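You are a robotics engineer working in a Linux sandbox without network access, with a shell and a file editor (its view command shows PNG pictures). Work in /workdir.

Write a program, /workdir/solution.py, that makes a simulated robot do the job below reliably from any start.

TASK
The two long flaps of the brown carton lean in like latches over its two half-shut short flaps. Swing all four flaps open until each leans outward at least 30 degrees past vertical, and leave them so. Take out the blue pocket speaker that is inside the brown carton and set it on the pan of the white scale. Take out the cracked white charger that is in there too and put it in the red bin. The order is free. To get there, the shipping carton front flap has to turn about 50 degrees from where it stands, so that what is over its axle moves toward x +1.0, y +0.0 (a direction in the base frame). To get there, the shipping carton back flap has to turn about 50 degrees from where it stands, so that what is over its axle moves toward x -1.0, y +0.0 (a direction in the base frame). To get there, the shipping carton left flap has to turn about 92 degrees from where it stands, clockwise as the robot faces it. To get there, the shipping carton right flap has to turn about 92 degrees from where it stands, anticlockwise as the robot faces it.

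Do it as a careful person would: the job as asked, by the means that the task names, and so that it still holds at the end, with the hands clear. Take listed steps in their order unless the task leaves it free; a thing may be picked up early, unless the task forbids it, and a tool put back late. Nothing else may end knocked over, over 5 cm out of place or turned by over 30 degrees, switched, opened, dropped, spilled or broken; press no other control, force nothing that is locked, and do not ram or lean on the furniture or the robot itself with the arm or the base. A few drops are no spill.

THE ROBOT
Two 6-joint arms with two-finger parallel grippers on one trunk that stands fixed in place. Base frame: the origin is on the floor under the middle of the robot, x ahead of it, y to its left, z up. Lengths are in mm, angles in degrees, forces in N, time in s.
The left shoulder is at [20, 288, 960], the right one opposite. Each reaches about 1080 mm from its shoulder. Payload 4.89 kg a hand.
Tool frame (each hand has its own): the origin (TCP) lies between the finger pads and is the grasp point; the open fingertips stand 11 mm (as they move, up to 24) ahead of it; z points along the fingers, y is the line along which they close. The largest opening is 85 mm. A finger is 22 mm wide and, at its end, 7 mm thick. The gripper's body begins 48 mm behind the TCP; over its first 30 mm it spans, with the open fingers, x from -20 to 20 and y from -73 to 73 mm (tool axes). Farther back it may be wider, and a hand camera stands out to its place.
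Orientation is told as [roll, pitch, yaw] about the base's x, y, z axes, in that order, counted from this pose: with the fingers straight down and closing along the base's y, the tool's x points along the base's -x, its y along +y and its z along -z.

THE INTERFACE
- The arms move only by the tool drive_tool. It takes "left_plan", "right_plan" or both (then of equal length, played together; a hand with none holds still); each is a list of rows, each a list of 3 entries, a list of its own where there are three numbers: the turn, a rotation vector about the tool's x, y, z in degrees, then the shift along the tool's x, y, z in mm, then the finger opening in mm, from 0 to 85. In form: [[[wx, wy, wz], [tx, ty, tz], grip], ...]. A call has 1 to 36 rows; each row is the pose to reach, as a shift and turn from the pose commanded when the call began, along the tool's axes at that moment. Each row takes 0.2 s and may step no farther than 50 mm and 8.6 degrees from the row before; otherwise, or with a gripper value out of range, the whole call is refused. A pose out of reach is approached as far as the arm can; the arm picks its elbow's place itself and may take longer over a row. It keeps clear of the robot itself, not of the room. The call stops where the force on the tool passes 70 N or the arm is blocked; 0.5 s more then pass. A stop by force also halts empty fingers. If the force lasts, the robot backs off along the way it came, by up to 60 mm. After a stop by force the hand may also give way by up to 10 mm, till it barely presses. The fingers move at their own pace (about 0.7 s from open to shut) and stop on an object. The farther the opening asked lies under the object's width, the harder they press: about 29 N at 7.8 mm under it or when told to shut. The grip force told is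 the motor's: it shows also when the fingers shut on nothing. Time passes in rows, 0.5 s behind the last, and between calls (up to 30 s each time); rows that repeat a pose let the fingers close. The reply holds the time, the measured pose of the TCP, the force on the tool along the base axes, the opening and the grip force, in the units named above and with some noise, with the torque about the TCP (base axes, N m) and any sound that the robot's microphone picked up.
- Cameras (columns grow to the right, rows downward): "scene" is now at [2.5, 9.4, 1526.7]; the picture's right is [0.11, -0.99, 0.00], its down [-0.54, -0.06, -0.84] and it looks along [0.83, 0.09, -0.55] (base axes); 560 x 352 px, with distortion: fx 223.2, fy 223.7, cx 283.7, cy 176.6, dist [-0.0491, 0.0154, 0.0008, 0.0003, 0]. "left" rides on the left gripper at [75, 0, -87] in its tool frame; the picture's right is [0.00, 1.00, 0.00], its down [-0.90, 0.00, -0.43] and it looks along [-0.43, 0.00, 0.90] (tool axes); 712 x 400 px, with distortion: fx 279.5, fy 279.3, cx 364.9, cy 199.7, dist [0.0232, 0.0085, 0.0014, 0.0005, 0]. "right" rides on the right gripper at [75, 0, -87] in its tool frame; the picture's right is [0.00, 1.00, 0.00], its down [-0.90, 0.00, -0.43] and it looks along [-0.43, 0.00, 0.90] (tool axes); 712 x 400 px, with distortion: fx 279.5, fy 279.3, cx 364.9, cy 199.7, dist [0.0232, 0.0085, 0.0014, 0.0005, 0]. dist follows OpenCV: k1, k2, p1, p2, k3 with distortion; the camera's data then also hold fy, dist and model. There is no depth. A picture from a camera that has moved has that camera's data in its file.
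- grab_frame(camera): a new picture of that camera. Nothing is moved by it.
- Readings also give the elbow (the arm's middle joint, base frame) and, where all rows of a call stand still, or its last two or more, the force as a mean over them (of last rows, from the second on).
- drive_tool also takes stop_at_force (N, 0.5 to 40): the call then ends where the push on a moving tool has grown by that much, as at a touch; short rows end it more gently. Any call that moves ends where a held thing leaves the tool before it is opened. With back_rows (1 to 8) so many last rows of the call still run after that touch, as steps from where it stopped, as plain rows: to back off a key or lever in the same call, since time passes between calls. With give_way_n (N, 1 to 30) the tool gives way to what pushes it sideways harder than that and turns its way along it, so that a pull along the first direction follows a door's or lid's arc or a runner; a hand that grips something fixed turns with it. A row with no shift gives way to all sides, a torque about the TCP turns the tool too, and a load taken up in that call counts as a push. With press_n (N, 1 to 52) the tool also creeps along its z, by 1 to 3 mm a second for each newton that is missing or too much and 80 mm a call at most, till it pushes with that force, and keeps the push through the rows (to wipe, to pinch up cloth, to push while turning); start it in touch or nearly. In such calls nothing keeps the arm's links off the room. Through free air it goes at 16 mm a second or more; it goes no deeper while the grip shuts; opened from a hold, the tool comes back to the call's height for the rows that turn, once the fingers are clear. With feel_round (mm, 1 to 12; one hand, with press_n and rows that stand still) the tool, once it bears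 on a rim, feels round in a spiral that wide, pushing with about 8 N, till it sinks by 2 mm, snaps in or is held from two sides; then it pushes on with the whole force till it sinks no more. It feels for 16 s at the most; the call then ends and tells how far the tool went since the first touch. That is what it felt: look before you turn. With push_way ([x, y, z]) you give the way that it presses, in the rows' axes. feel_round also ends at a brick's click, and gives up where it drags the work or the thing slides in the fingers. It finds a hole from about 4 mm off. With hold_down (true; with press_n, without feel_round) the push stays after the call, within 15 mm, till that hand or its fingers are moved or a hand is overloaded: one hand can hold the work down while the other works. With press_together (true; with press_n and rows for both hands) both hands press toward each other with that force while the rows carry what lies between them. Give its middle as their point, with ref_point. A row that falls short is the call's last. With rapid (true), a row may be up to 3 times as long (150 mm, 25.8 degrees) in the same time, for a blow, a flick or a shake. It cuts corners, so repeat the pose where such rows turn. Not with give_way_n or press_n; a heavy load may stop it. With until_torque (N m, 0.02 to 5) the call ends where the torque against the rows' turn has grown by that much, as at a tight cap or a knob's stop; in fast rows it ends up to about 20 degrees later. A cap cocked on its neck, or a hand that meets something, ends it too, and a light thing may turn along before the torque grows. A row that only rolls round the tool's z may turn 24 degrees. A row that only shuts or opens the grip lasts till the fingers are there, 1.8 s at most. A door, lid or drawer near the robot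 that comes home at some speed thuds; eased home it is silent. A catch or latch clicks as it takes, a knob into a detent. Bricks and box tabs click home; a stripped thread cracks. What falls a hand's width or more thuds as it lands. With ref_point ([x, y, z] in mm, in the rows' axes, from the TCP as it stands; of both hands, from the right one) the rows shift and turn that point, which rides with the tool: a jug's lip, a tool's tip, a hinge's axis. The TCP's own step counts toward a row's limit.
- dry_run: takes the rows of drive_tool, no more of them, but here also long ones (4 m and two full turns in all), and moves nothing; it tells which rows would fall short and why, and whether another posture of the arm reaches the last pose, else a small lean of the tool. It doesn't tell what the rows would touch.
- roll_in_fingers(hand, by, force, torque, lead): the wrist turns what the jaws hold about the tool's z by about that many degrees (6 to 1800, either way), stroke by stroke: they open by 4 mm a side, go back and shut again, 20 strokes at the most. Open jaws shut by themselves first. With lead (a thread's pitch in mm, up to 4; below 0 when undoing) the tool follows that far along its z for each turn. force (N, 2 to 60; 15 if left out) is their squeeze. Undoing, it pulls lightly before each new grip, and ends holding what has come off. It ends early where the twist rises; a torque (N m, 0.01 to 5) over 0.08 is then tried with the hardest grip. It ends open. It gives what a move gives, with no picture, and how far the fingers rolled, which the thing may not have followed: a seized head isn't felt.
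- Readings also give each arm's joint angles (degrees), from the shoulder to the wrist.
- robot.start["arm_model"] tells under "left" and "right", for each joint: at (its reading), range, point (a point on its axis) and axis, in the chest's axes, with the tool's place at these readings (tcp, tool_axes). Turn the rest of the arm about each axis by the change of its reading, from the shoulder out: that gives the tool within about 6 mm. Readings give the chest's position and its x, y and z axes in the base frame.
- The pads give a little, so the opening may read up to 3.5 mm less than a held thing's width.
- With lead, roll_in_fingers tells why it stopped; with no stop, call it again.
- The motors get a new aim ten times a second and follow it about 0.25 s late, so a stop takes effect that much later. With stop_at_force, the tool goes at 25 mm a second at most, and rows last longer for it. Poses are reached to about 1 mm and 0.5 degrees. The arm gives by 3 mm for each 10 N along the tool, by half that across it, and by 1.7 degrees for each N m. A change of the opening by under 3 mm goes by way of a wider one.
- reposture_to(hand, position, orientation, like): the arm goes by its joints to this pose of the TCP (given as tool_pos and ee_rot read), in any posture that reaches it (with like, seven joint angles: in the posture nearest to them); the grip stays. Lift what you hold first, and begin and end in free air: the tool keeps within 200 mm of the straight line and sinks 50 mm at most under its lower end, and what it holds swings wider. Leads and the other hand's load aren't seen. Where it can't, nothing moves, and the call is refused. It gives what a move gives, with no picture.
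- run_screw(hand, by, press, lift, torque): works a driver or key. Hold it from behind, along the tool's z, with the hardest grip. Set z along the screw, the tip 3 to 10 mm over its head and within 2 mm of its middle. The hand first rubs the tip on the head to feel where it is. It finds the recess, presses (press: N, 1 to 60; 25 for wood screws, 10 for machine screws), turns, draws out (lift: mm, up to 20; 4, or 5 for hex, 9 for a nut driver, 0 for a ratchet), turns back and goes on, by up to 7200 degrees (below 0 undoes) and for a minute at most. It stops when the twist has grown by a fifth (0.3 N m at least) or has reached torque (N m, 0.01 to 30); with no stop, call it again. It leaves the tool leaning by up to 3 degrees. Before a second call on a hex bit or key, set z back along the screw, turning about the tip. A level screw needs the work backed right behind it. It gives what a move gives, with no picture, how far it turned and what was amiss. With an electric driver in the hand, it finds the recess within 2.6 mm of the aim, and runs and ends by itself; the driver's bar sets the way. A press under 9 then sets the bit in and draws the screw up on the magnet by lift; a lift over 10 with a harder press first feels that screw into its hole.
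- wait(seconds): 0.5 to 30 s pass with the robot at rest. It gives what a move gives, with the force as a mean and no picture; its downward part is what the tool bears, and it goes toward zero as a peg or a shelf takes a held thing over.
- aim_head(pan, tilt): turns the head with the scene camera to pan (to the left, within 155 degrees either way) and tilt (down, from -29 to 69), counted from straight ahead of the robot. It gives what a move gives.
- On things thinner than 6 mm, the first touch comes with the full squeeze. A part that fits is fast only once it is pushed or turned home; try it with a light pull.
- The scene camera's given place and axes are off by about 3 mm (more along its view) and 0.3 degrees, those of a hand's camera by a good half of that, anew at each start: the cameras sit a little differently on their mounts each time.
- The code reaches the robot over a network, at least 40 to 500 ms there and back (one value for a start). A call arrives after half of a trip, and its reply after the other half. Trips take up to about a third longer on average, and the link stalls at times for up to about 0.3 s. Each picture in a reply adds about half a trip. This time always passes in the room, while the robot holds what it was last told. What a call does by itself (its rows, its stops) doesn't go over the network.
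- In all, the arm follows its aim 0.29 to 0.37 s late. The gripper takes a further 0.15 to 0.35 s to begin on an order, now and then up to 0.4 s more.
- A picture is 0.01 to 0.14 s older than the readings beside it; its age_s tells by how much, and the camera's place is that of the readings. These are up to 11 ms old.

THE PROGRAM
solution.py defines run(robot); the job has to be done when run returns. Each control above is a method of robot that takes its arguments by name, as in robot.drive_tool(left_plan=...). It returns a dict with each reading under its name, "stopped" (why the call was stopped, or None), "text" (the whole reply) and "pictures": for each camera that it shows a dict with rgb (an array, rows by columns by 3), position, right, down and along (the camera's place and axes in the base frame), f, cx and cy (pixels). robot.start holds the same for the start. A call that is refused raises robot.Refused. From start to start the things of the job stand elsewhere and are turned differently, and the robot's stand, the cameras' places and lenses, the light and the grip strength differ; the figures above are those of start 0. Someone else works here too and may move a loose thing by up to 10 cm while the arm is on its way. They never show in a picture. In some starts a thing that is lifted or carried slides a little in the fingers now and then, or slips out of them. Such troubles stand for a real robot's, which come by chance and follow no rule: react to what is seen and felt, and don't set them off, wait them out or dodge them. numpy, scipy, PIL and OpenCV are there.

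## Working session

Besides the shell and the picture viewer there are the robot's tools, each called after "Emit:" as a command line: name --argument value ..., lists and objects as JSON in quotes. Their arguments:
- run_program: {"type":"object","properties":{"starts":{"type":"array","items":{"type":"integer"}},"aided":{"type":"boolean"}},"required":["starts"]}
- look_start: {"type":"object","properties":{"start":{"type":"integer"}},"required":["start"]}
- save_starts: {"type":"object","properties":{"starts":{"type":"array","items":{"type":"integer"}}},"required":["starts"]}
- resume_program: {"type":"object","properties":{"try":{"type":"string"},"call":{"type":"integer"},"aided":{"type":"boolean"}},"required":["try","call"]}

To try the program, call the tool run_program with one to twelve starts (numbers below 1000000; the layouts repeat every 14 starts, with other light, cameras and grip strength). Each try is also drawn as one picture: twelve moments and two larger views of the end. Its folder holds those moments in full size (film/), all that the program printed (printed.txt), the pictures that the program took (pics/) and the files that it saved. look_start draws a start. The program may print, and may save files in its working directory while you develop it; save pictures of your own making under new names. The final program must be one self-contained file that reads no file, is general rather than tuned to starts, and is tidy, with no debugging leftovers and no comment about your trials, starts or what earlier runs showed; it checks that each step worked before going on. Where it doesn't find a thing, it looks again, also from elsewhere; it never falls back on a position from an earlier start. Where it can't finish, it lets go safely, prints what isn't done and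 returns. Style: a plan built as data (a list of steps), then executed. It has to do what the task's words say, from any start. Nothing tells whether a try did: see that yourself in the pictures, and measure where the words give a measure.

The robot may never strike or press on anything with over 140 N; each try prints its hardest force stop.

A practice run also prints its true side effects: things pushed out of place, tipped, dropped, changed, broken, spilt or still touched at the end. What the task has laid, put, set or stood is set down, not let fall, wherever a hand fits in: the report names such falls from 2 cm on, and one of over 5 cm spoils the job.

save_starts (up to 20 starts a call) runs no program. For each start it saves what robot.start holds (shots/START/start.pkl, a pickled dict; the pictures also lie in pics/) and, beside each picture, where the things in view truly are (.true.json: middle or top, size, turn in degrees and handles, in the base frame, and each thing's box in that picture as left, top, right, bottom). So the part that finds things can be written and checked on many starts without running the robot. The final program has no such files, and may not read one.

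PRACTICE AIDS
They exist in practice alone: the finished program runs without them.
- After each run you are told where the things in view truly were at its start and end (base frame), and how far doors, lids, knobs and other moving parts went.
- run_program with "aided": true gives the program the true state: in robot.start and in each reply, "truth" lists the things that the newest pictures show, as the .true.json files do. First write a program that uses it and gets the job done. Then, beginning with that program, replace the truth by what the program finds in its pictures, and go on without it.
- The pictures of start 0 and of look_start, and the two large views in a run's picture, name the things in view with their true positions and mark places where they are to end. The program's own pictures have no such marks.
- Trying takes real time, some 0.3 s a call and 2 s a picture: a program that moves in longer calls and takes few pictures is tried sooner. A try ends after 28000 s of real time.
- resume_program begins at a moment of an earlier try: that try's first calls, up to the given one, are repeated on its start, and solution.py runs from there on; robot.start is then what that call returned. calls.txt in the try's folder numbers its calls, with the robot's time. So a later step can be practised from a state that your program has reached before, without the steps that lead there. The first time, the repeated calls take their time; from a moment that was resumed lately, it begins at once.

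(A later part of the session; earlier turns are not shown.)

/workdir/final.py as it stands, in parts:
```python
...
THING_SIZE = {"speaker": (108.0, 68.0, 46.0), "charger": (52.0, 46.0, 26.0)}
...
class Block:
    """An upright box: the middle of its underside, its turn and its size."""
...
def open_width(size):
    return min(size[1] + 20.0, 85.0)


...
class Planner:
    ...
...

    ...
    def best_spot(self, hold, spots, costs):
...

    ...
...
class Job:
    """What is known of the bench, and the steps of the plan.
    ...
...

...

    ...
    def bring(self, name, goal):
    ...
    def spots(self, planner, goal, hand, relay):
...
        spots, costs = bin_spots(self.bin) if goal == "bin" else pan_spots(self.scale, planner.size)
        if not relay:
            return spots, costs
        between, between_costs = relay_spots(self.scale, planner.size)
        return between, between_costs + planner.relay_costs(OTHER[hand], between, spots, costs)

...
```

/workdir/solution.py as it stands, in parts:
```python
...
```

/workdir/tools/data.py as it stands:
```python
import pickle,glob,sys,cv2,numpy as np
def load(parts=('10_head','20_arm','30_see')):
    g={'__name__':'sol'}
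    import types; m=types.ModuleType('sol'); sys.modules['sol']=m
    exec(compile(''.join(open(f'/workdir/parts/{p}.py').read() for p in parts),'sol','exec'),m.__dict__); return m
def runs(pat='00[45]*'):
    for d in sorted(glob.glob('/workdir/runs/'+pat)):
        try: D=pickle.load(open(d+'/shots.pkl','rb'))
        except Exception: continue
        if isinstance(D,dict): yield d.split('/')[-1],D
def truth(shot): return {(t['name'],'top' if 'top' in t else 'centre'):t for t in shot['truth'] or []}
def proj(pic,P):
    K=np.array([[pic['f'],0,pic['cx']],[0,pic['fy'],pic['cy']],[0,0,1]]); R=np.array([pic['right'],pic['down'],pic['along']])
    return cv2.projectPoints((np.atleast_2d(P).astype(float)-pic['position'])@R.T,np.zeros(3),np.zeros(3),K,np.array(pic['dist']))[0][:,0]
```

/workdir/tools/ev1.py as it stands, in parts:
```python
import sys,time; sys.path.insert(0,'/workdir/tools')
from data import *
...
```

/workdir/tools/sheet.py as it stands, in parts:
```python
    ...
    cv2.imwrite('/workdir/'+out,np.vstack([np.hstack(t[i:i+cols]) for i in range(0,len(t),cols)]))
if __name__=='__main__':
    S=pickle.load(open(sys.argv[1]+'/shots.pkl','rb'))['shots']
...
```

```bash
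    share, pose, size = max(found, key=lambda entry: entry[0])
    return Block(*pose, size) if share > least else None


def agree(one, other, within):
    turn = abs(wrapped(one.yaw - other.yaw, 180))
    return one.size == other.size and np.linalg.norm(one.foot - other.foot) < within and turn < 15


E
cat > parts/40_plan.py <<'E'
# ---------------------------------------------------------------- choosing how to grip and where to set down

AMPLE_ROOM, GOOD_ROOM, TIGHT_ROOM = 22.0, 9.0, 3.0
SPINS = np.arange(-210.0, 211.0, 15.0)


@dataclass(frozen=True)
class Hold:
    """How a hand holds a thing: tilted and shifted toward the hand camera's side, along the thing."""
    hand: str
    tilt: float
    shift: float


@dataclass(frozen=True)
class Reach:
    """A pose of a hand at a thing, and the way to it: straight down, or along the fingers."""
    pose: np.ndarray
    slanted: bool

    def above(self, height):
        way = -tool_axes(self.pose)[0, :, 2] if self.slanted else UP
        return self.pose + np.r_[way * height / way[2], 0, 0, 0]

    def top(self):
        return self.above(Body.TRAVEL_Z - self.pose[2])


def open_width(size):
    return min(size[1] + 20.0, 85.0)


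def hold_poses(size, spots, tilt, shift, roll=0.0):
    """The hand's poses on a thing that stands at the spots (x, y, z, the hand's spin)."""
    camera_side, sideways = -heading(spots[:, 3]), heading(spots[:, 3] + 90)
    depth = min(0.54 * size[2], 24.0)
    pads = spots[:, :3] + shift * camera_side + (size[2] - depth / 2) * UP
    poses = np.column_stack([pads, (tilt * camera_side + roll * sideways)[:, :2], spots[:, 3]])
    poses[:, :3] -= (fingertip(size[1]) - depth / 2) * tool_axes(poses)[:, :, 2]
    return poses


def spots_in(place, alongs, acrosses):
    points = place.to_base([(a, b, 0) for a in alongs for b in acrosses])
    return np.array([(*point, spin) for point in points for spin in wrapped(place.yaw, 15) + SPINS])


def rim_points(name, size, spots):
    """Points round the top of a thing at each spot, with room for prongs at either end."""
    length, width = size[0] / 2, size[1] / 2
    own = [(a * length, b * width) for a in (-1, 0, 1) for b in (-1, 1)]
    own += [(a * (length + PRONGS[name]), b * 9.0) for a in (-1, 1) for b in (-1, 1)]
    return np.stack([spots[:, :3] + a * heading(spots[:, 3]) + b * heading(spots[:, 3] + 90) + size[2] * UP
                     for a, b in own], axis=1)


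class Planner:
    """Rates grips and spots for one thing by the room that they leave round the arm."""

    def __init__(self, arms, name, thing, solids, least):
        self.arms, self.name, self.thing, self.size = arms, name, thing, thing.size
        self.solids, self.least = solids, least

    def holds(self, hand):
        spare = self.size[0] / 2 - 40
        shifts = (0.0, -spare, spare) if spare > 10 else (0.0,)
        return [Hold(hand, tilt, shift) for tilt in np.arange(-25.0, 26.0, 5.0) for shift in shifts]

    def room(self, hold, spots, roll=0.0):
        poses = hold_poses(self.size, spots, hold.tilt, hold.shift, roll)
        return np.minimum(self.arms[hold.hand].clearance(poses, open_width(self.size), self.solids), AMPLE_ROOM)

    def room_on_the_way(self, hand, reach, opening):
        arm = self.arms[hand]
        path = arm.drawn_in(densify([reach.pose, reach.top()], 20.0))
        return min(gaps(*arm.outline(path, opening), self.solids).min(), AMPLE_ROOM)

    def best_reach(self, hand, poses, rooms, costs, opening, slants):
        """Of poses with that room round them, the best to get to: its score, its reach and its place in the list."""
        scores, best = np.where(rooms >= self.least, rooms - costs, -np.inf), (-np.inf, None, None)
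        for k, slanted in itertools.product(np.argsort(-scores)[:12], slants):
            if scores[k] - 3 * slanted > best[0]:
                reach = Reach(poses[k], slanted)
                room = min(rooms[k], self.room_on_the_way(hand, reach, opening))
                if room >= self.least and room - costs[k] - 3 * slanted > best[0]:
                    best = room - costs[k] - 3 * slanted, reach, k
        return best

    def spot_rooms(self, hold, spots):
        return np.minimum(self.room(hold, spots), gaps(rim_points(self.name, self.size, spots), 0.0, self.solids))

    def best_spot(self, hold, spots, costs):
        """The score and the reach to set the thing down best with this hold, and which of the spots that is."""
        poses = hold_poses(self.size, spots, hold.tilt, hold.shift)
        return self.best_reach(hold.hand, poses, self.spot_rooms(hold, spots), costs, open_width(self.size), [False])

    def best_grasp(self, hold):
        """The score and the reach to take the thing best with this hold."""
        spots = np.array([(*self.thing.foot, wrapped(self.thing.yaw, 180) + turn) for turn in (-180, 0, 180)])
        rolls = np.array([0.0, -6.0, 6.0, -12.0, 12.0])
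        poses = np.vstack([hold_poses(self.size, spots, hold.tilt, hold.shift, roll) for roll in rolls])
        rooms = np.minimum(self.arms[hold.hand].clearance(poses, open_width(self.size), self.solids), AMPLE_ROOM)
        costs = 0.7 * np.abs(rolls).repeat(len(spots)) + 0.02 * np.abs(poses[:, 5])
        return self.best_reach(hold.hand, poses, rooms, costs, open_width(self.size), [False, True])[:2]

    def best_hold(self, hand, spots, costs):
        """The hold and the reach that serve best to bring the thing to one of the spots."""
        best = (-np.inf, None, None)
        rated = [(0.1 * abs(hold.tilt) + 0.2 * abs(hold.shift), hold) for hold in self.holds(hand)]
        for cost, hold in sorted(rated, key=lambda pair: pair[0]):
            grasp_score, grasp = self.best_grasp(hold)
            if grasp and grasp_score + AMPLE_ROOM - costs.min() - cost > best[0]:
                score = grasp_score + self.best_spot(hold, spots, costs)[0] - cost
                if score > best[0]:
                    best = score, hold, grasp
        return best[1:]

    def relay_costs(self, hand, spots, goal_spots, goal_costs):
        """What each spot costs the hand that is to take the thing on from there to its goal."""
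        best = np.full(len(spots), -np.inf)
        for hold in self.holds(hand):
            rooms = self.spot_rooms(hold, goal_spots)
            onward = np.where(rooms >= self.least, rooms - goal_costs, -np.inf).max()
            for turn in (-360, -180, 0, 180, 360) if np.isfinite(onward) else ():
                rooms = self.room(hold, spots + (0, 0, 0, turn))
                best = np.maximum(best, np.where(rooms >= self.least, rooms + onward, -np.inf))
        return best.max() - best if np.isfinite(best.max()) else np.full(len(spots), np.inf)

    def best_drag(self, hand, floor_at):
        """A shift that makes room to grip the thing, and the reach that puts the shut fingertips on top of it."""
        thing, rated = self.thing, []
        for bearing, length in itertools.product(thing.yaw + np.arange(0, 360, 30), (30.0, 50.0, 75.0)):
            shift = length * heading(bearing)
            track = np.array([(*(thing.foot + share * shift), thing.yaw) for share in np.linspace(0, 1, 5)])
            free = gaps(rim_points(self.name, self.size, track), 0.0, self.solids)
            if free[1:].min() >= min(free[0], 4.0) and (floor_at(track[:, :3]) == thing.z).all():
                there = Planner(self.arms, self.name, Block(*track[-1], self.size), self.solids, self.least)
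                score = max(there.best_grasp(Hold(hand, tilt, 0.0))[0] for tilt in (-20.0, -10.0, 0.0, 10.0, 20.0))
                rated.append((score - 0.1 * length, shift))
        leans = [(0.0, 0.0)] + [lean * heading(way)[:2] for lean in (10, 20, 30) for way in range(0, 360, 45)]
        for score, shift in sorted(rated, key=lambda pair: -pair[0])[:8]:
            touch = thing.foot + self.size[2] * UP + (self.size[1] / 2 - 15) * shift / np.linalg.norm(shift)
            poses = np.array([(*touch, *lean, spin) for lean in leans for spin in SPINS])
            poses[:, :3] -= fingertip(0) * tool_axes(poses)[:, :, 2]
            ends = [self.arms[hand].clearance(poses + np.r_[k * shift, 0, 0, 0], 0.0, self.solids) for k in (0, 1)]
            costs = 0.3 * np.hypot(poses[:, 3], poses[:, 4]) + 0.02 * np.abs(poses[:, 5])
            reach = self.best_reach(hand, poses, np.minimum(np.minimum(*ends), AMPLE_ROOM), costs, 0.0, [False, True])[1]
            if reach and np.isfinite(score):
                return shift, reach
        return None, None


def bin_spots(red_bin):
    floor = replace(red_bin, z=red_bin.z + BIN_FLOOR)
    spots = spots_in(floor, (-15, 0, 15), np.arange(-20, 21, 4))
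    return spots, 0.05 * np.abs(floor.to_own(spots[:, :3])[:, 0]) + 0.005 * np.abs(spots[:, 3])


def pan_spots(scale, size):
    """Spots that leave the whole thing on the pan."""
    pan = pan_of(scale)
    spots = spots_in(pan, (-24, -12, 0, 12), (-12, 0, 12))
    spots = spots[[pan.covers(Block(*spot, size).corners(), -3.0).all() for spot in spots]]
    return spots, 0.15 * np.linalg.norm(spots[:, :3] - pan.foot, axis=1) + 0.005 * np.abs(spots[:, 3])


def relay_spots(scale, size):
    """Spots on the scale, clear of its button, where one hand can leave a thing for the other."""
    pan, button = pan_of(scale), scale.to_base(SCALE_BUTTON)
    spots = spots_in(pan, (-48, -30, -10), (-10, 15, 38))
    spots = spots[[not Block(*spot, size).covers(button, 30.0) for spot in spots]]
    return spots, 0.1 * np.linalg.norm(spots[:, :3] - pan.foot, axis=1) + 0.005 * np.abs(spots[:, 3])


E
cat > parts/50_job.py <<'E'
# ---------------------------------------------------------------- the job

class Job:
    """What is known of the bench, and the steps of the plan.

    A step is called again and again: it looks, gives True if it finds its work done, and else does some of it.
    """

    def __init__(self, robot):
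        self.body = Body(robot)
        self.carton = self.scale = self.bin = None
        self.flaps = {name: flap.ajar for name, flap in FLAPS.items()}
        self.pushed = set()
        self.things = {}
        self.carried = None
        self.hemmed_in = False
        self.at_work = None

    def solids(self, but):
        """Everything that an arm has to keep clear of; surfaces to stand things on get some slack."""
        bench = Block(self.carton.x, 0, BENCH_Z - 100, 0, (3000, 3000, 100))
        solids = [bench.solid(15), self.scale.solid(15), *self.carton.walls(4), *self.bin.walls(BIN_WALL)]
        solids += [flap_solid(self.carton, FLAPS[name], angle) for name, angle in self.flaps.items()]
        return solids + [thing.solid() for name, thing in self.things.items() if name != but]

    def floor_for(self, name):
        """A function that gives the height on which the thing would rest at some points."""
        floors = [(self.carton, BENCH_Z + CARTON_FLOOR), (self.scale, self.scale.top), (self.bin, BENCH_Z + BIN_FLOOR)]
        if name == "charger" and "speaker" in self.things:
            floors.append((self.things["speaker"], self.things["speaker"].top))
        return lambda points: np.max([np.where(place.covers(points), z, BENCH_Z) for place, z in floors], axis=0)

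    def planner(self, name, least):
        return Planner(self.body.arms, name, self.things[name], self.solids(but=name), least)

    def hand_for(self, point):
        return "left" if point[1] > (self.carton.y + self.scale.y) / 2 else "right"

    def use(self, hand):
        """Give the space over the bench to this hand."""
        if self.at_work == OTHER[hand]:
            self.body.park(self.at_work)
        self.at_work = hand

    def look(self, hand, target, distance, spin=0.0):
        self.use(hand)
        self.body.grip[hand] = 85.0
        self.body.point_at(hand, target, distance, spin)
        if self.body.opening(hand) < 80:
            self.body.set_grip(hand, 85.0)
        return self.body.view(hand)

    # ------------------------------------------------------------ the carton, the scale and the bin

    def survey(self):
        self.clear_hands()
        for pan, tilt in ((0, 38), (20, 42), (-20, 42), (0, 50)):
            self.body.aim_head(pan, tilt)
            view = self.body.view("scene")
            self.carton = self.carton or find_carton(view, None, self.flaps)
            self.scale, self.bin = self.scale or find_scale(view, None), self.bin or find_bin(view, None)
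            if self.carton and self.scale and self.bin:
                break
        else:
            raise Stuck("they are not all in sight")
        self.body.aim_head(np.degrees(np.arctan2(self.scale.y, self.scale.x)), 38)
        for spin in (0.0, 45.0):
            view = self.look("right", (self.scale.foot + self.bin.foot) / 2, 400.0, spin)
            scale, red_bin = find_scale(view, self.scale), find_bin(view, self.bin)
            self.scale, self.bin = scale or self.scale, red_bin or self.bin
            if scale and red_bin:
                return True
        return False

    def look_at_carton(self):
        """Find the carton anew from above and from the head, and measure the flaps that have been pushed."""
        for back in (200.0, 120.0):
            views = self.look("left", self.carton.to_base([-back, 0, 170]), 300.0), self.body.view("scene")
            near, far = (find_carton(view, self.carton, self.flaps) for view in views)
            if near and far:
                break
        if not (near or far):
            raise Stuck("the carton is out of sight")
        self.carton = near or self.carton
        for name in self.pushed:
            self.flaps[name] = flap_angle([pair for pair in zip(views, (near, far)) if pair[1]], name)

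    def still_in_place(self, goal, hand):
        """Look at the bin or the scale from the hand over it and from the head; follow it if it has been moved."""
        find, known = {"bin": find_bin, "scale": find_scale}[goal], getattr(self, goal)
        seen = [place for place in (find(self.body.view(camera), known) for camera in (hand, "scene")) if place]
        if not seen or any(agree(place, known, 22.0) for place in seen):
            return True
        setattr(self, goal, seen[0])
        return False

    # ------------------------------------------------------------ the flaps

    def open_flaps(self, *names):
        self.look_at_carton()
        shut = [name for name in names if self.flaps[name] < FLAP_ENOUGH]
        for name in shut:
            self.push_flap(name)
        return not shut

    def push_flap(self, name):
        """Dip the shut fingers in behind the flap's edge and sweep it outward along its arc."""
        body, flap = self.body, FLAPS[name]
        spin = self.carton.yaw + (0.0 if flap.bearing % 180 == 0 else -90.0)

        def pushing(angle, lean):
            hinge, outward, _, up = flap_frame(self.carton, flap, angle)
            if angle < 0:
                touch, inward = hinge + FLAP_LENGTH * up - FLAP_BITE * UP, -outward
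            else:
                touch, inward = hinge + (FLAP_LENGTH - FLAP_BITE) * up, np.cross(np.cross(outward, UP), up)
            pose = np.r_[touch, lean * heading(self.carton.yaw)[:2], spin]
            axes = tool_axes(pose)[0]
            pose[:3] += (2 + np.abs(inward @ axes) @ (11, 7, 0)) * inward - fingertip(0) * axes[:, 2]
            return pose

        for lean in range(0, 50, 5):
            sweep = np.array([pushing(angle, lean) for angle in np.linspace(flap.ajar - 14, FLAP_AIM, 28)])
            if body.arms["left"].posture(sweep)[0].min() > 25:
                break
        inward = np.r_[-heading(self.carton.yaw + flap.bearing), 0, 0, 0]
        body.grip["left"] = 0.0
        body.travel("left", raised(sweep[0] + 6 * inward, 60))
        if not body.feel("left", sweep[0] + 6 * inward, force=6.0):
            body.drive("left", np.vstack([sweep, sweep[-1:]]), stop_at_force=6.0)
            self.pushed.add(name)
            self.flaps[name] = FLAP_AIM
        body.move("left", raised(body.pose("left"), 35) + 10 * inward)

    # ------------------------------------------------------------ finding the things

    def places_to_look(self, name):
        last = self.things[name].foot if name in self.things else self.carton.foot
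        others = [self.carton.foot, self.scale.foot, self.bin.foot]
        others += [last + 220 * heading(bearing) for bearing in (180, -90, 0, 90)]
        return [last] + sorted((place for place in others if np.linalg.norm(place - last) > 60),
                               key=lambda place: np.linalg.norm(place - last))

    def locate(self, name):
        """Look where the thing was last, then wherever it may have got to; a faint outline must show in two views."""
        faint = []
        for place, spin in itertools.product(self.places_to_look(name), (-90.0, 0.0)):
            hand = self.hand_for(place)
            view = self.look(hand, place, 330.0, spin if hand == "left" else spin + 90)
            speaker = find_by_outline(view, "speaker", ways_to_lie("speaker"), place, 190, self.floor_for("speaker"))
            if speaker:
                self.things["speaker"] = speaker
            charger = find_by_marks(view, place, 190, self.floor_for("charger"))
            if not charger and name == "charger":
                outline = find_by_outline(view, name, ways_to_lie(name), place, 190, self.floor_for(name))
                charger = outline if outline and any(agree(outline, other, 12.0) for other in faint) else None
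                faint += [outline] if outline else []
            if charger:
                self.things["charger"] = charger
            if {"speaker": speaker, "charger": charger}[name]:
                return
        raise Stuck(f"the {name} is nowhere to be seen")

    def lies_as_planned(self, name, hand):
        """Look from the hand that is about to take the thing."""
        view, thing, floor_at = self.body.view(hand), self.things[name], self.floor_for(name)
        reach = thing.size[0] / 2
        seen = find_by_marks(view, thing.foot, reach, floor_at) if name == "charger" else None
        seen = seen or find_by_outline(view, name, [thing.size], thing.foot, reach, floor_at, least=0.25, closed=0.0)
        return seen is not None and agree(seen, thing, 11.0)

    def has_arrived(self, name, goal):
        thing = self.things[name]
        if goal == "bin":
            return bool(self.bin.covers(thing.foot, -15.0))
        return bool(pan_of(self.scale).covers(thing.corners(), 6.0).all())

    # ------------------------------------------------------------ moving the things

    def bring(self, name, goal):
        if self.carried:
            self.set_down(goal, *self.carried)
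            return False
        self.locate(name)
        if self.has_arrived(name, goal):
            return True
        near_hand = self.hand_for(self.things[name].foot)
        hemmed_in, self.hemmed_in = self.hemmed_in, False
        for least in (GOOD_ROOM, TIGHT_ROOM):
            planner = self.planner(name, least)
            for relay, hand in itertools.product((False, True), (near_hand, OTHER[near_hand])):
                hold, grasp = planner.best_hold(hand, *self.spots(planner, goal, hand, relay))
                if hold and not (hemmed_in and least < GOOD_ROOM):
                    self.pick_up(name, hold, grasp, relay)
                    return False
        self.drag(name, near_hand)
        return False

    def spots(self, planner, goal, hand, relay):
        """Where the hand may set the thing down, and the costs; for a relay, where the other hand can take over."""
        spots, costs = bin_spots(self.bin) if goal == "bin" else pan_spots(self.scale, planner.size)
        if not relay:
            return spots, costs
        between, between_costs = relay_spots(self.scale, planner.size)
        return between, between_costs + planner.relay_costs(OTHER[hand], between, spots, costs)

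    def approach(self, name, hand, reach, opening):
        """Bring the hand over the thing; tells whether that still lies there."""
        self.use(hand)
        self.body.grip[hand] = opening
        self.body.travel(hand, reach.top())
        self.body.move(hand, reach.above(110), step=25.0)
        return self.lies_as_planned(name, hand)

    def pick_up(self, name, hold, grasp, relay):
        body, hand, size = self.body, hold.hand, self.things[name].size
        if self.approach(name, hand, grasp, open_width(size)):
            self.hemmed_in = body.feel(hand, grasp.pose)
            if not self.hemmed_in and self.lies_as_planned(name, hand):
                body.set_grip(hand, 0.0)
                if abs(body.opening(hand) - size[1]) < 7:
                    self.carried, body.held[hand] = (name, hold, relay), size[1]
                else:
                    body.set_grip(hand, open_width(size))
        body.move(hand, grasp.top(), step=25.0)

    def drag(self, name, hand):
        """Put the shut fingertips on the thing and draw it to where the hand fits round it."""
        shift, reach = self.planner(name, GOOD_ROOM).best_drag(hand, self.floor_for(name))
        if not reach:
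            shift, reach = self.planner(name, TIGHT_ROOM).best_drag(hand, self.floor_for(name))
        if not reach:
            raise Stuck(f"there is no room to take the {name}")
        body, aside = self.body, np.r_[shift, 0, 0, 0]
        self.approach(name, hand, reach, open_width(self.things[name].size))
        body.set_grip(hand, 0.0)
        if body.feel(hand, reach.above(-8), force=3.0) and body.pose(hand)[2] < reach.pose[2] + 15:
            here = body.pose(hand)
            body.drive(hand, densify([here, here + aside], 3.0), press_n=5.0, push_way=(-UP @ body.axes(hand)).tolist())
        body.move(hand, replace(reach, pose=body.pose(hand)).top(), step=25.0)

    def set_down(self, goal, name, hold, relay):
        body, hand, size = self.body, hold.hand, self.things[name].size
        for least in (GOOD_ROOM, TIGHT_ROOM):
            planner = self.planner(name, least)
            spots, costs = self.spots(planner, goal, hand, relay)
            _, reach, k = planner.best_spot(hold, spots, costs)
            if reach:
                break
        else:
            spots, costs = relay_spots(self.scale, size)
            _, reach, k = planner.best_spot(hold, spots, costs)
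            if not reach:
                raise Stuck(f"there is no room to set the {name} down")
        body.travel(hand, reach.above(170), step=25.0)
        if self.still_in_place("bin" if self.bin.covers(spots[k, :3]) else "scale", hand):
            if self.lower(hand, reach):
                self.things[name] = Block(*spots[k], size)
                self.let_go()
        body.rise(hand)

    def lower(self, hand, reach):
        """Lower the held thing until it is borne, and flat if it hangs askew; tells whether it got down."""
        body = self.body
        if body.feel(hand, reach.above(25)) or body.feel(hand, reach.above(-12), force=4.0, step=2.5):
            if 5 < body.pose(hand)[2] - reach.pose[2] < 45:
                body.feel(hand, reach.pose, force=8.0, step=2.5)
        return body.pose(hand)[2] - reach.pose[2] < 28

    def let_go(self):
        name, hold, _ = self.carried
        self.carried = self.body.held[hold.hand] = None
        self.body.set_grip(hold.hand, open_width(self.things[name].size))

    def clear_hands(self):
        for hand in OTHER:
            self.body.park(hand)
        self.at_work = None
        return True

    # ------------------------------------------------------------ troubles

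    def recover(self):
        """After an interrupted move: note where a lost thing fell, and get clear."""
        if self.carried and not self.body.held[self.carried[1].hand]:
            x, y = self.body.pose(self.carried[1].hand)[:2]
            self.things[self.carried[0]] = replace(self.things[self.carried[0]], x=x, y=y)
            self.carried = None
        if self.at_work:
            self.body.rise(self.at_work)

    def give_up(self):
        """Lower what is still in the hand until it touches, let go and get clear."""
        if self.carried:
            hand = self.carried[1].hand
            here = self.body.pose(hand)
            self.body.feel(hand, raised(here, BENCH_Z + 20 - here[2]))
            self.let_go()
        self.recover()

    def carry_out(self, step):
        interrupted = False
        for _ in range(step.rounds):
            try:
                if interrupted:
                    interrupted = False
                    self.recover()
                if step.action(self, *step.arguments):
                    return
            except Interrupted:
                interrupted = True
        raise Stuck("it did not work out")


@dataclass(frozen=True)
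class Step:
    words: str
    action: object
    arguments: tuple = ()
    rounds: int = 4
    vital: bool = False


PLAN = [
    Step("find the carton, the scale and the bin", Job.survey, vital=True),
    Step("open the long flaps", Job.open_flaps, ("back", "front")),
    Step("open the short flaps", Job.open_flaps, ("right", "left")),
    Step("put the charger in the bin", Job.bring, ("charger", "bin"), rounds=20),
    Step("set the speaker on the scale", Job.bring, ("speaker", "scale"), rounds=20),
    Step("leave the charger in the bin", Job.bring, ("charger", "bin"), rounds=8),
    Step("leave all four flaps open", Job.open_flaps, tuple(FLAPS)),
    Step("clear the hands", Job.clear_hands),
]


def run(robot):
    job = Job(robot)
    for number, step in enumerate(PLAN):
        try:
            job.carry_out(step)
        except (Stuck, robot.Refused) as reason:
            print(f"Not done: {step.words} ({reason}).")
            with contextlib.suppress(Interrupted, robot.Refused):
                job.give_up()
            if step.vital:
                print("Not done either:", "; ".join(later.words for later in PLAN[number + 1:]))
                return
E
python - <<'E'
p='/workdir/parts/10_head.py'; s=open(p).read()
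s=s.replace("import itertools\n","import contextlib\nimport itertools\n").replace("from scipy.spatial","from scipy.ndimage import map_coordinates\nfrom scipy.spatial")
s=s.replace("FLAP_AIM, FLAP_ENOUGH = 57.0, 42.0","FLAP_BITE, FLAP_AIM, FLAP_ENOUGH = 28.0, 57.0, 42.0")
open(p,'w').write(s)
p='/workdir/parts/20_arm.py'; s=open(p).read()
s=s.replace('''        self.grip = {hand: 85.0 for hand in OTHER}
''','''        self.grip = {hand: 85.0 for hand in OTHER}
        self.held = {hand: None for hand in OTHER}
''')
s=s.replace('''            if self.reading["stopped"]:
                return self.reading["stopped"]
        return None
''','''            reason = self.reading["stopped"]
            if self.held[hand] and (self.opening(hand) < self.held[hand] / 3 or "left the tool" in (reason or "")):
                self.held[hand] = None
                raise Interrupted("the thing has left the hand")
            if reason:
                return reason
        return None
''')
s=s.replace("def feel(self, hand, *waypoints, force=5.0, step=4.0):","def feel(self, hand, *waypoints, force=5.0, step=5.0):")
s=s.replace('''    def point_at(self, hand, target, distance, spin=0.0, lean=(0.0, 0.0)):
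        """Aim the fingers, and so the camera, at a target from a distance."""
        pose = np.r_[target, lean, spin]
        pose[:3] -= distance * tool_axes(pose)[0, :, 2]
        self.travel(hand, self.arms[hand].leaned(pose, distance))
''','''    def point_at(self, hand, target, distance, spin):
        """Aim the fingers, and so the camera, at a target from a distance."""
        self.travel(hand, self.arms[hand].leaned(raised(np.r_[target, 0, 0, spin], distance), distance))

    def aim_head(self, pan, tilt):
        self.reading = self.robot.aim_head(pan=float(pan), tilt=float(tilt))
''')
open(p,'w').write(s)
E
cat > parts/90_dev.py <<'E'


# ---- development wrapper
import pickle as _pk, sys as _sys, traceback as _tb, time as _tm
_run=run
def _fmt(x):
    if isinstance(x,Block): return 'B(%.0f %.0f %.0f yaw %.0f h%.0f)'%(x.x,x.y,x.z,x.yaw,x.size[2])
    if isinstance(x,Reach): return 'R(%s%s)'%(x.pose.round().astype(int).tolist(),' slant' if x.slanted else '')
    if isinstance(x,Hold): return 'H(%s %.0f %.0f)'%(x.hand,x.tilt,x.shift)
    if isinstance(x,(tuple,list)): return '('+' '.join(_fmt(k) for k in x)+')'
    if isinstance(x,(float,np.floating)): return '%.2f'%x
    if isinstance(x,np.ndarray): return str(x.round(1).tolist()) if x.size<7 else '..'
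    return str(x) if isinstance(x,(str,int,bool,np.bool_,type(None))) else '.'
_last={}
def _log(owner,name,before=False,quiet=False):
    f=owner[name] if isinstance(owner,dict) else getattr(owner,name)
    def g(*a,**k):
        if before: print('>>',name,_fmt(a[1:]))
        r=f(*a,**k)
        if quiet: _last['s']=r[0]
        elif not before: print('==',name,_fmt([x for x in a if isinstance(x,str)]),_fmt(r),'s=%.2f'%_last.pop('s') if 's' in _last else '')
        return r
    g.__code__=g.__code__.replace(co_name='_')
    if isinstance(owner,dict): owner[name]=g
    else: setattr(owner,name,g)
for _n in('find_carton','find_scale','find_bin','flap_angle','find_by_marks','find_by_outline'): _log(globals(),_n)
_log(globals(),'match_marks',quiet=True); _log(View,'fit',quiet=True)
for _n in('pick_up','set_down','drag','recover','give_up','push_flap'): _log(Job,_n,before=True)
for _n in('lies_as_planned','still_in_place','has_arrived','lower'): _log(Job,_n)
class _Rec:
    def __init__(s,r): s.r=r; s.start=r.start; s.shots=[]; s.n=0; s.last=r.start; s.Refused=r.Refused
    def __getattr__(s,k):
        def call(**kw):
            d=getattr(s.r,k)(**kw); s.n+=1
            f=_sys._getframe(1); names=[]
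            while f and len(names)<5:
                if f.f_code.co_name[0] not in '_<': names.append(f.f_code.co_name)
                f=f.f_back
            if k=='grab_frame':
                print('  shot',len(s.shots),'call',s.n,kw['camera'])
                s.shots.append(dict(call=s.n,cam=kw['camera'],pic=d['pictures'][kw['camera']],truth=d.get('truth'),by=names,reading={a:b for a,b in s.last.items() if a not in('pictures','truth','arm_model')}))
            elif 'time' in d:
                s.last=d; h='left' if 'left_plan' in kw else 'right'
                print(' ',s.n,d['time'],'/'.join(names[1:4]),h,d[h+'_tool_pos'],d[h+'_ee_rot'],'F',d[h+'_ft_force'],'g',d[h+'_grip_width'],d['stopped'] or '',[l for l in d['text'].split('\n') if 'sound' in l or 'hear' in l or 'short' in l] or '')
            return d
        return call
def run(robot):
    r=_Rec(robot)
    try: _run(r)
    finally:
        _pk.dump(dict(start={k:v for k,v in robot.start.items() if k!='pictures'},shots=r.shots),open('shots.pkl','wb')); print(('cpu %.1f'%_tm.process_time()).ljust(1500))
E
rm parts/30_truth.py; cat > build.sh <<'E'
cd /workdir; cat parts/10_head.py parts/20_arm.py parts/30_see.py parts/40_plan.py parts/50_job.py > final.py; cp final.py solution.py
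[ "$1" = final ] || cat parts/${1:-90_dev}.py >> solution.py; python -c "import solution"; rm -rf __pycache__
E
sh build.sh; cat tools/testplan.py
```

```text
import pickle,time,sys
for p in ('10_head','20_arm','40_plan'): exec(open(f'/workdir/parts/{p}.py').read())
np.set_printoptions(suppress=True,precision=0)
st=pickle.load(open('/workdir/shots/0/start.pkl','rb')); arms={h:Arm(h,st) for h in OTHER}
for cx,cy,bx,by,byaw in [(750,179,688,-434,84),(831,250,760,-380,20),(850,243,780,-400,-10),(850,359,792,-267,-52),(682,250,618,-349,104),(750,216,671,-388,164),(800,340,745,-267,-48)]:
    C=Block(cx,cy,860,0,CARTON_SIZE); S=Block(cx-4,cy-350,860,0,SCALE_SIZE); Bn=Block(bx,by,860,byaw,BIN_SIZE)
    sp=Block(cx,cy-60,866,90,THING_SIZE['speaker']); ch=Block(cx,cy+60,866,90,THING_SIZE['charger'])
    sol=C.walls(4)+[flap_solid(C,f,57) for f in FLAPS.values()]+Bn.walls(7)+[S.solid(15),Block(700,0,760,0,(3000,3000,100)).solid(15)]
    print('==',cx,cy)
    t=time.time(); P=Planner(arms,'charger',ch,sol+[sp.solid()]); gs,gc=bin_spots(Bn)
    print('direct',[P.best_hold(h,gs,gc)[0] for h in OTHER],round(time.time()-t,1))
    rs,rc=relay_spots(S); rc=rc+P.relay_costs('right',rs,gs,gc); sc,hold,g=P.best_hold('left',rs,rc); s2,pl=P.best_spot(hold,rs,rc)
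    print('relay',round(sc),hold,g,round(s2),pl-np.r_[pan_of(S).foot,0,0,0],P.room_above(hold,pl),round(time.time()-t,1))
    k=np.argmin(np.abs(hold_poses(ch.size,rs,hold.tilt,hold.shift)-pl).sum(1))
    t=time.time(); P=Planner(arms,'charger',Block(*rs[k],ch.size),sol+[sp.solid()]); sc,hold,g=P.best_hold('right',gs,gc); s2,pl=P.best_spot(hold,gs,gc)
    print('  bin',round(sc),hold,g,round(s2),Bn.to_own(pl[:3]),pl[5]-byaw,round(time.time()-t,1))
    t=time.time(); P=Planner(arms,'speaker',sp,sol); gs,gc=pan_spots(S,sp.size); sc,hold,g=P.best_hold('left',gs,gc)
    if hold is None: print('spk none'); continue
    s2,pl=P.best_spot(hold,gs,gc); print('spk',round(sc),hold,g,round(s2),pl-np.r_[pan_of(S).foot,0,0,0],P.room_above(hold,pl),round(time.time()-t,1))
```

```bash
cd /workdir && ls -la parts && wc -l solution.py final.py && cat > tools/testplan.py <<'E'
import sys; sys.path.insert(0,'/workdir/tools')
from data import *
import time,json
m=load(('10_head','20_arm','30_see','40_plan','50_job','90_dev'))
st=pickle.load(open('/workdir/shots/0/start.pkl','rb'))
class R: start=st
LAY=[(750,179,688,-434,84),(831,250,760,-380,20),(850,243,780,-400,-10),(850,359,792,-267,-52),(682,250,618,-349,104),(750,216,671,-388,164),(800,340,745,-267,-48)]
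def mk(cx,cy,bx,by,byaw):
    j=m.Job(R); j.carton=m.Block(cx,cy,860,0,m.CARTON_SIZE); j.scale=m.Block(cx-6,cy-350,860,0,m.SCALE_SIZE); j.bin=m.Block(bx,by,860,byaw,m.BIN_SIZE)
    j.flaps={n:57 for n in m.FLAPS}
    j.things={'speaker':m.Block(cx,cy-60,866,90,m.THING_SIZE['speaker']),'charger':m.Block(cx,cy+60,866,90,m.THING_SIZE['charger'])}
    j.locate=lambda name:None
    j.has_arrived=lambda name,goal:False
    def pick(name,hold,grasp,relay):
        for least in (m.GOOD_ROOM,m.TIGHT_ROOM):
            P=j.planner(name,least); spots,costs=j.spots(P,j.goal,hold.hand,relay); sc,reach,k=P.best_spot(hold,spots,costs)
            if reach: break
        print('   ',name,m._fmt((hold,grasp,relay)),'room %.0f'%P.room_on_the_way(hold.hand,grasp,m.open_width(P.size)),'->',m._fmt(reach),'room %.0f'%P.room_on_the_way(hold.hand,reach,m.open_width(P.size)))
        j.things[name]=m.Block(*spots[k],P.size); j.again=relay
    def drag(name,hand):
        for least in (m.GOOD_ROOM,m.TIGHT_ROOM):
            shift,reach=j.planner(name,least).best_drag(hand,j.floor_for(name))
            if reach: break
        print('    DRAG',name,m._fmt((shift,reach)),least); j.again=reach is not None
        if reach: t=j.things[name]; j.things[name]=m.replace(t,x=t.x+shift[0],y=t.y+shift[1])
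    j.pick_up=pick; j.drag=drag
    return j
def go(j,name,goal):
    j.goal=goal
    for _ in range(5):
        t=time.time(); j.bring(name,goal)
        if time.time()-t>5: print('      slow %.1f'%(time.time()-t))
        if not j.again: break
if __name__=='__main__':
    for L in LAY:
        print('==',L); j=mk(*L); go(j,'charger','bin'); go(j,'speaker','scale')
E
cd tools && python testplan.py
```

```text
total 76
drwxr-xr-x  2 agent agent  4096 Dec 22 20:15 .
drwxr-xr-x 10 agent agent  4096 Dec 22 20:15 ..
-rw-r--r--  1 agent agent  5131 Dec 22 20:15 10_head.py
-rw-r--r--  1 agent agent 10524 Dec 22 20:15 20_arm.py
-rw-r--r--  1 agent agent 11970 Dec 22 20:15 30_see.py
-rw-r--r--  1 agent agent  9236 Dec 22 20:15 40_plan.py
-rw-r--r--  1 agent agent 16385 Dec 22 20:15 50_job.py
-rw-r--r--  1 agent agent  2932 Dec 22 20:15 90_dev.py
  1146 solution.py
  1095 final.py
  2241 total
== (750, 179, 688, -434, 84)
    charger (H(left -5 0) R([750, 238, 899, 0, 5, 90]) True) room 22 -> R([716, -134, 911, 0, 5, 90]) room 20
    charger (H(right -5 0) R([716, -134, 911, 0, 5, 90]) False) room 20 -> R([675, -433, 897, 5, -1, -6]) room 22
    speaker (H(left 5 0) R([750, 119, 905, 0, 5, -90]) False) room 22 -> R([740, -159, 917, 0, -5, 90]) room 22
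== (831, 250, 760, -380, 20)
    charger (H(left -5 0) R([831, 309, 899, 0, 5, 90]) True) room 22 -> R([796, -84, 911, 4, -2, -30]) room 17
    charger (H(right -5 0) R([798, -86, 911, -4, 2, 150]) False) room 22 -> R([755, -368, 897, 2, -5, -70]) room 22
    speaker (H(left 5 0) R([831, 190, 905, 0, 5, -90]) True) room 22 -> R([797, -85, 917, 1, -5, 105]) room 21
    speaker (H(right 0 0) R([797, -85, 917, 0, 0, 105]) False) room 22 -> R([845, -100, 917, 0, 0, 0]) room 22
== (850, 243, 780, -400, -10)
    charger (H(left -10 0) R([850, 301, 899, 0, 10, 90]) True) room 22 -> R([814, -91, 911, 9, -5, -30]) room 13
    charger (H(right -5 0) R([817, -93, 911, -4, 2, 150]) False) room 22 -> R([778, -413, 897, 1, 5, 80]) room 22
    speaker (H(left -10 0) R([850, 184, 904, 0, -10, -90]) True) room 22 -> R([815, -92, 916, 9, -5, -30]) room 12
    speaker (H(right 10 0) R([817, -92, 916, -9, 5, -30]) False) room 22 -> R([865, -107, 916, -9, 5, -30]) room 22
== (850, 359, 792, -267, -52)
    charger (H(left 5 0) R([850, 420, 899, 0, -5, 90]) True) room 22 -> R([835, 25, 911, -3, -4, 60]) room 22
    charger (H(right -5 0) R([833, 23, 911, 3, 4, 60]) False) room 22 -> R([782, -275, 897, 4, 3, 38]) room 22
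    speaker (H(left 0 0) R([850, 299, 905, 0, 0, -90]) False) room 22 -> R([840, 21, 917, 0, 0, 90]) room 22
== (682, 250, 618, -349, 104)
    charger (H(left 0 0) R([682, 310, 899, 0, 0, 90]) True) room 22 -> R([686, -110, 911, 0, 0, 0]) room 22
    charger (H(right -5 0) R([685, -110, 911, 5, 0, 0]) False) room 22 -> R([605, -352, 897, 5, 1, 14]) room 22
    speaker (H(left 0 0) R([682, 190, 905, 0, 0, -90]) False) room 22 -> R([696, -100, 917, 0, 0, 0]) room 22
== (750, 216, 671, -388, 164)
    charger (H(left -5 0) R([750, 275, 899, 0, 5, 90]) True) room 22 -> R([734, -120, 911, 1, 5, 75]) room 22
    charger (H(right -5 0) R([734, -120, 911, 1, 5, 75]) False) room 22 -> R([667, -401, 897, 1, 5, 74]) room 22
    speaker (H(left 5 0) R([750, 156, 905, 0, 5, -90]) False) room 22 -> R([752, -134, 917, 0, -5, 90]) room 22
== (800, 340, 745, -267, -48)
    charger (H(left 5 0) R([800, 401, 899, 0, -5, 90]) True) room 22 -> R([805, -19, 911, -4, -2, 30]) room 22
    charger (H(right -5 0) R([803, -21, 911, 4, 2, 30]) False) room 22 -> R([735, -276, 897, 4, 3, 42]) room 22
    speaker (H(left 0 0) R([800, 280, 905, 0, 0, -90]) False) room 22 -> R([814, -10, 917, 0, 0, 0]) room 22
```

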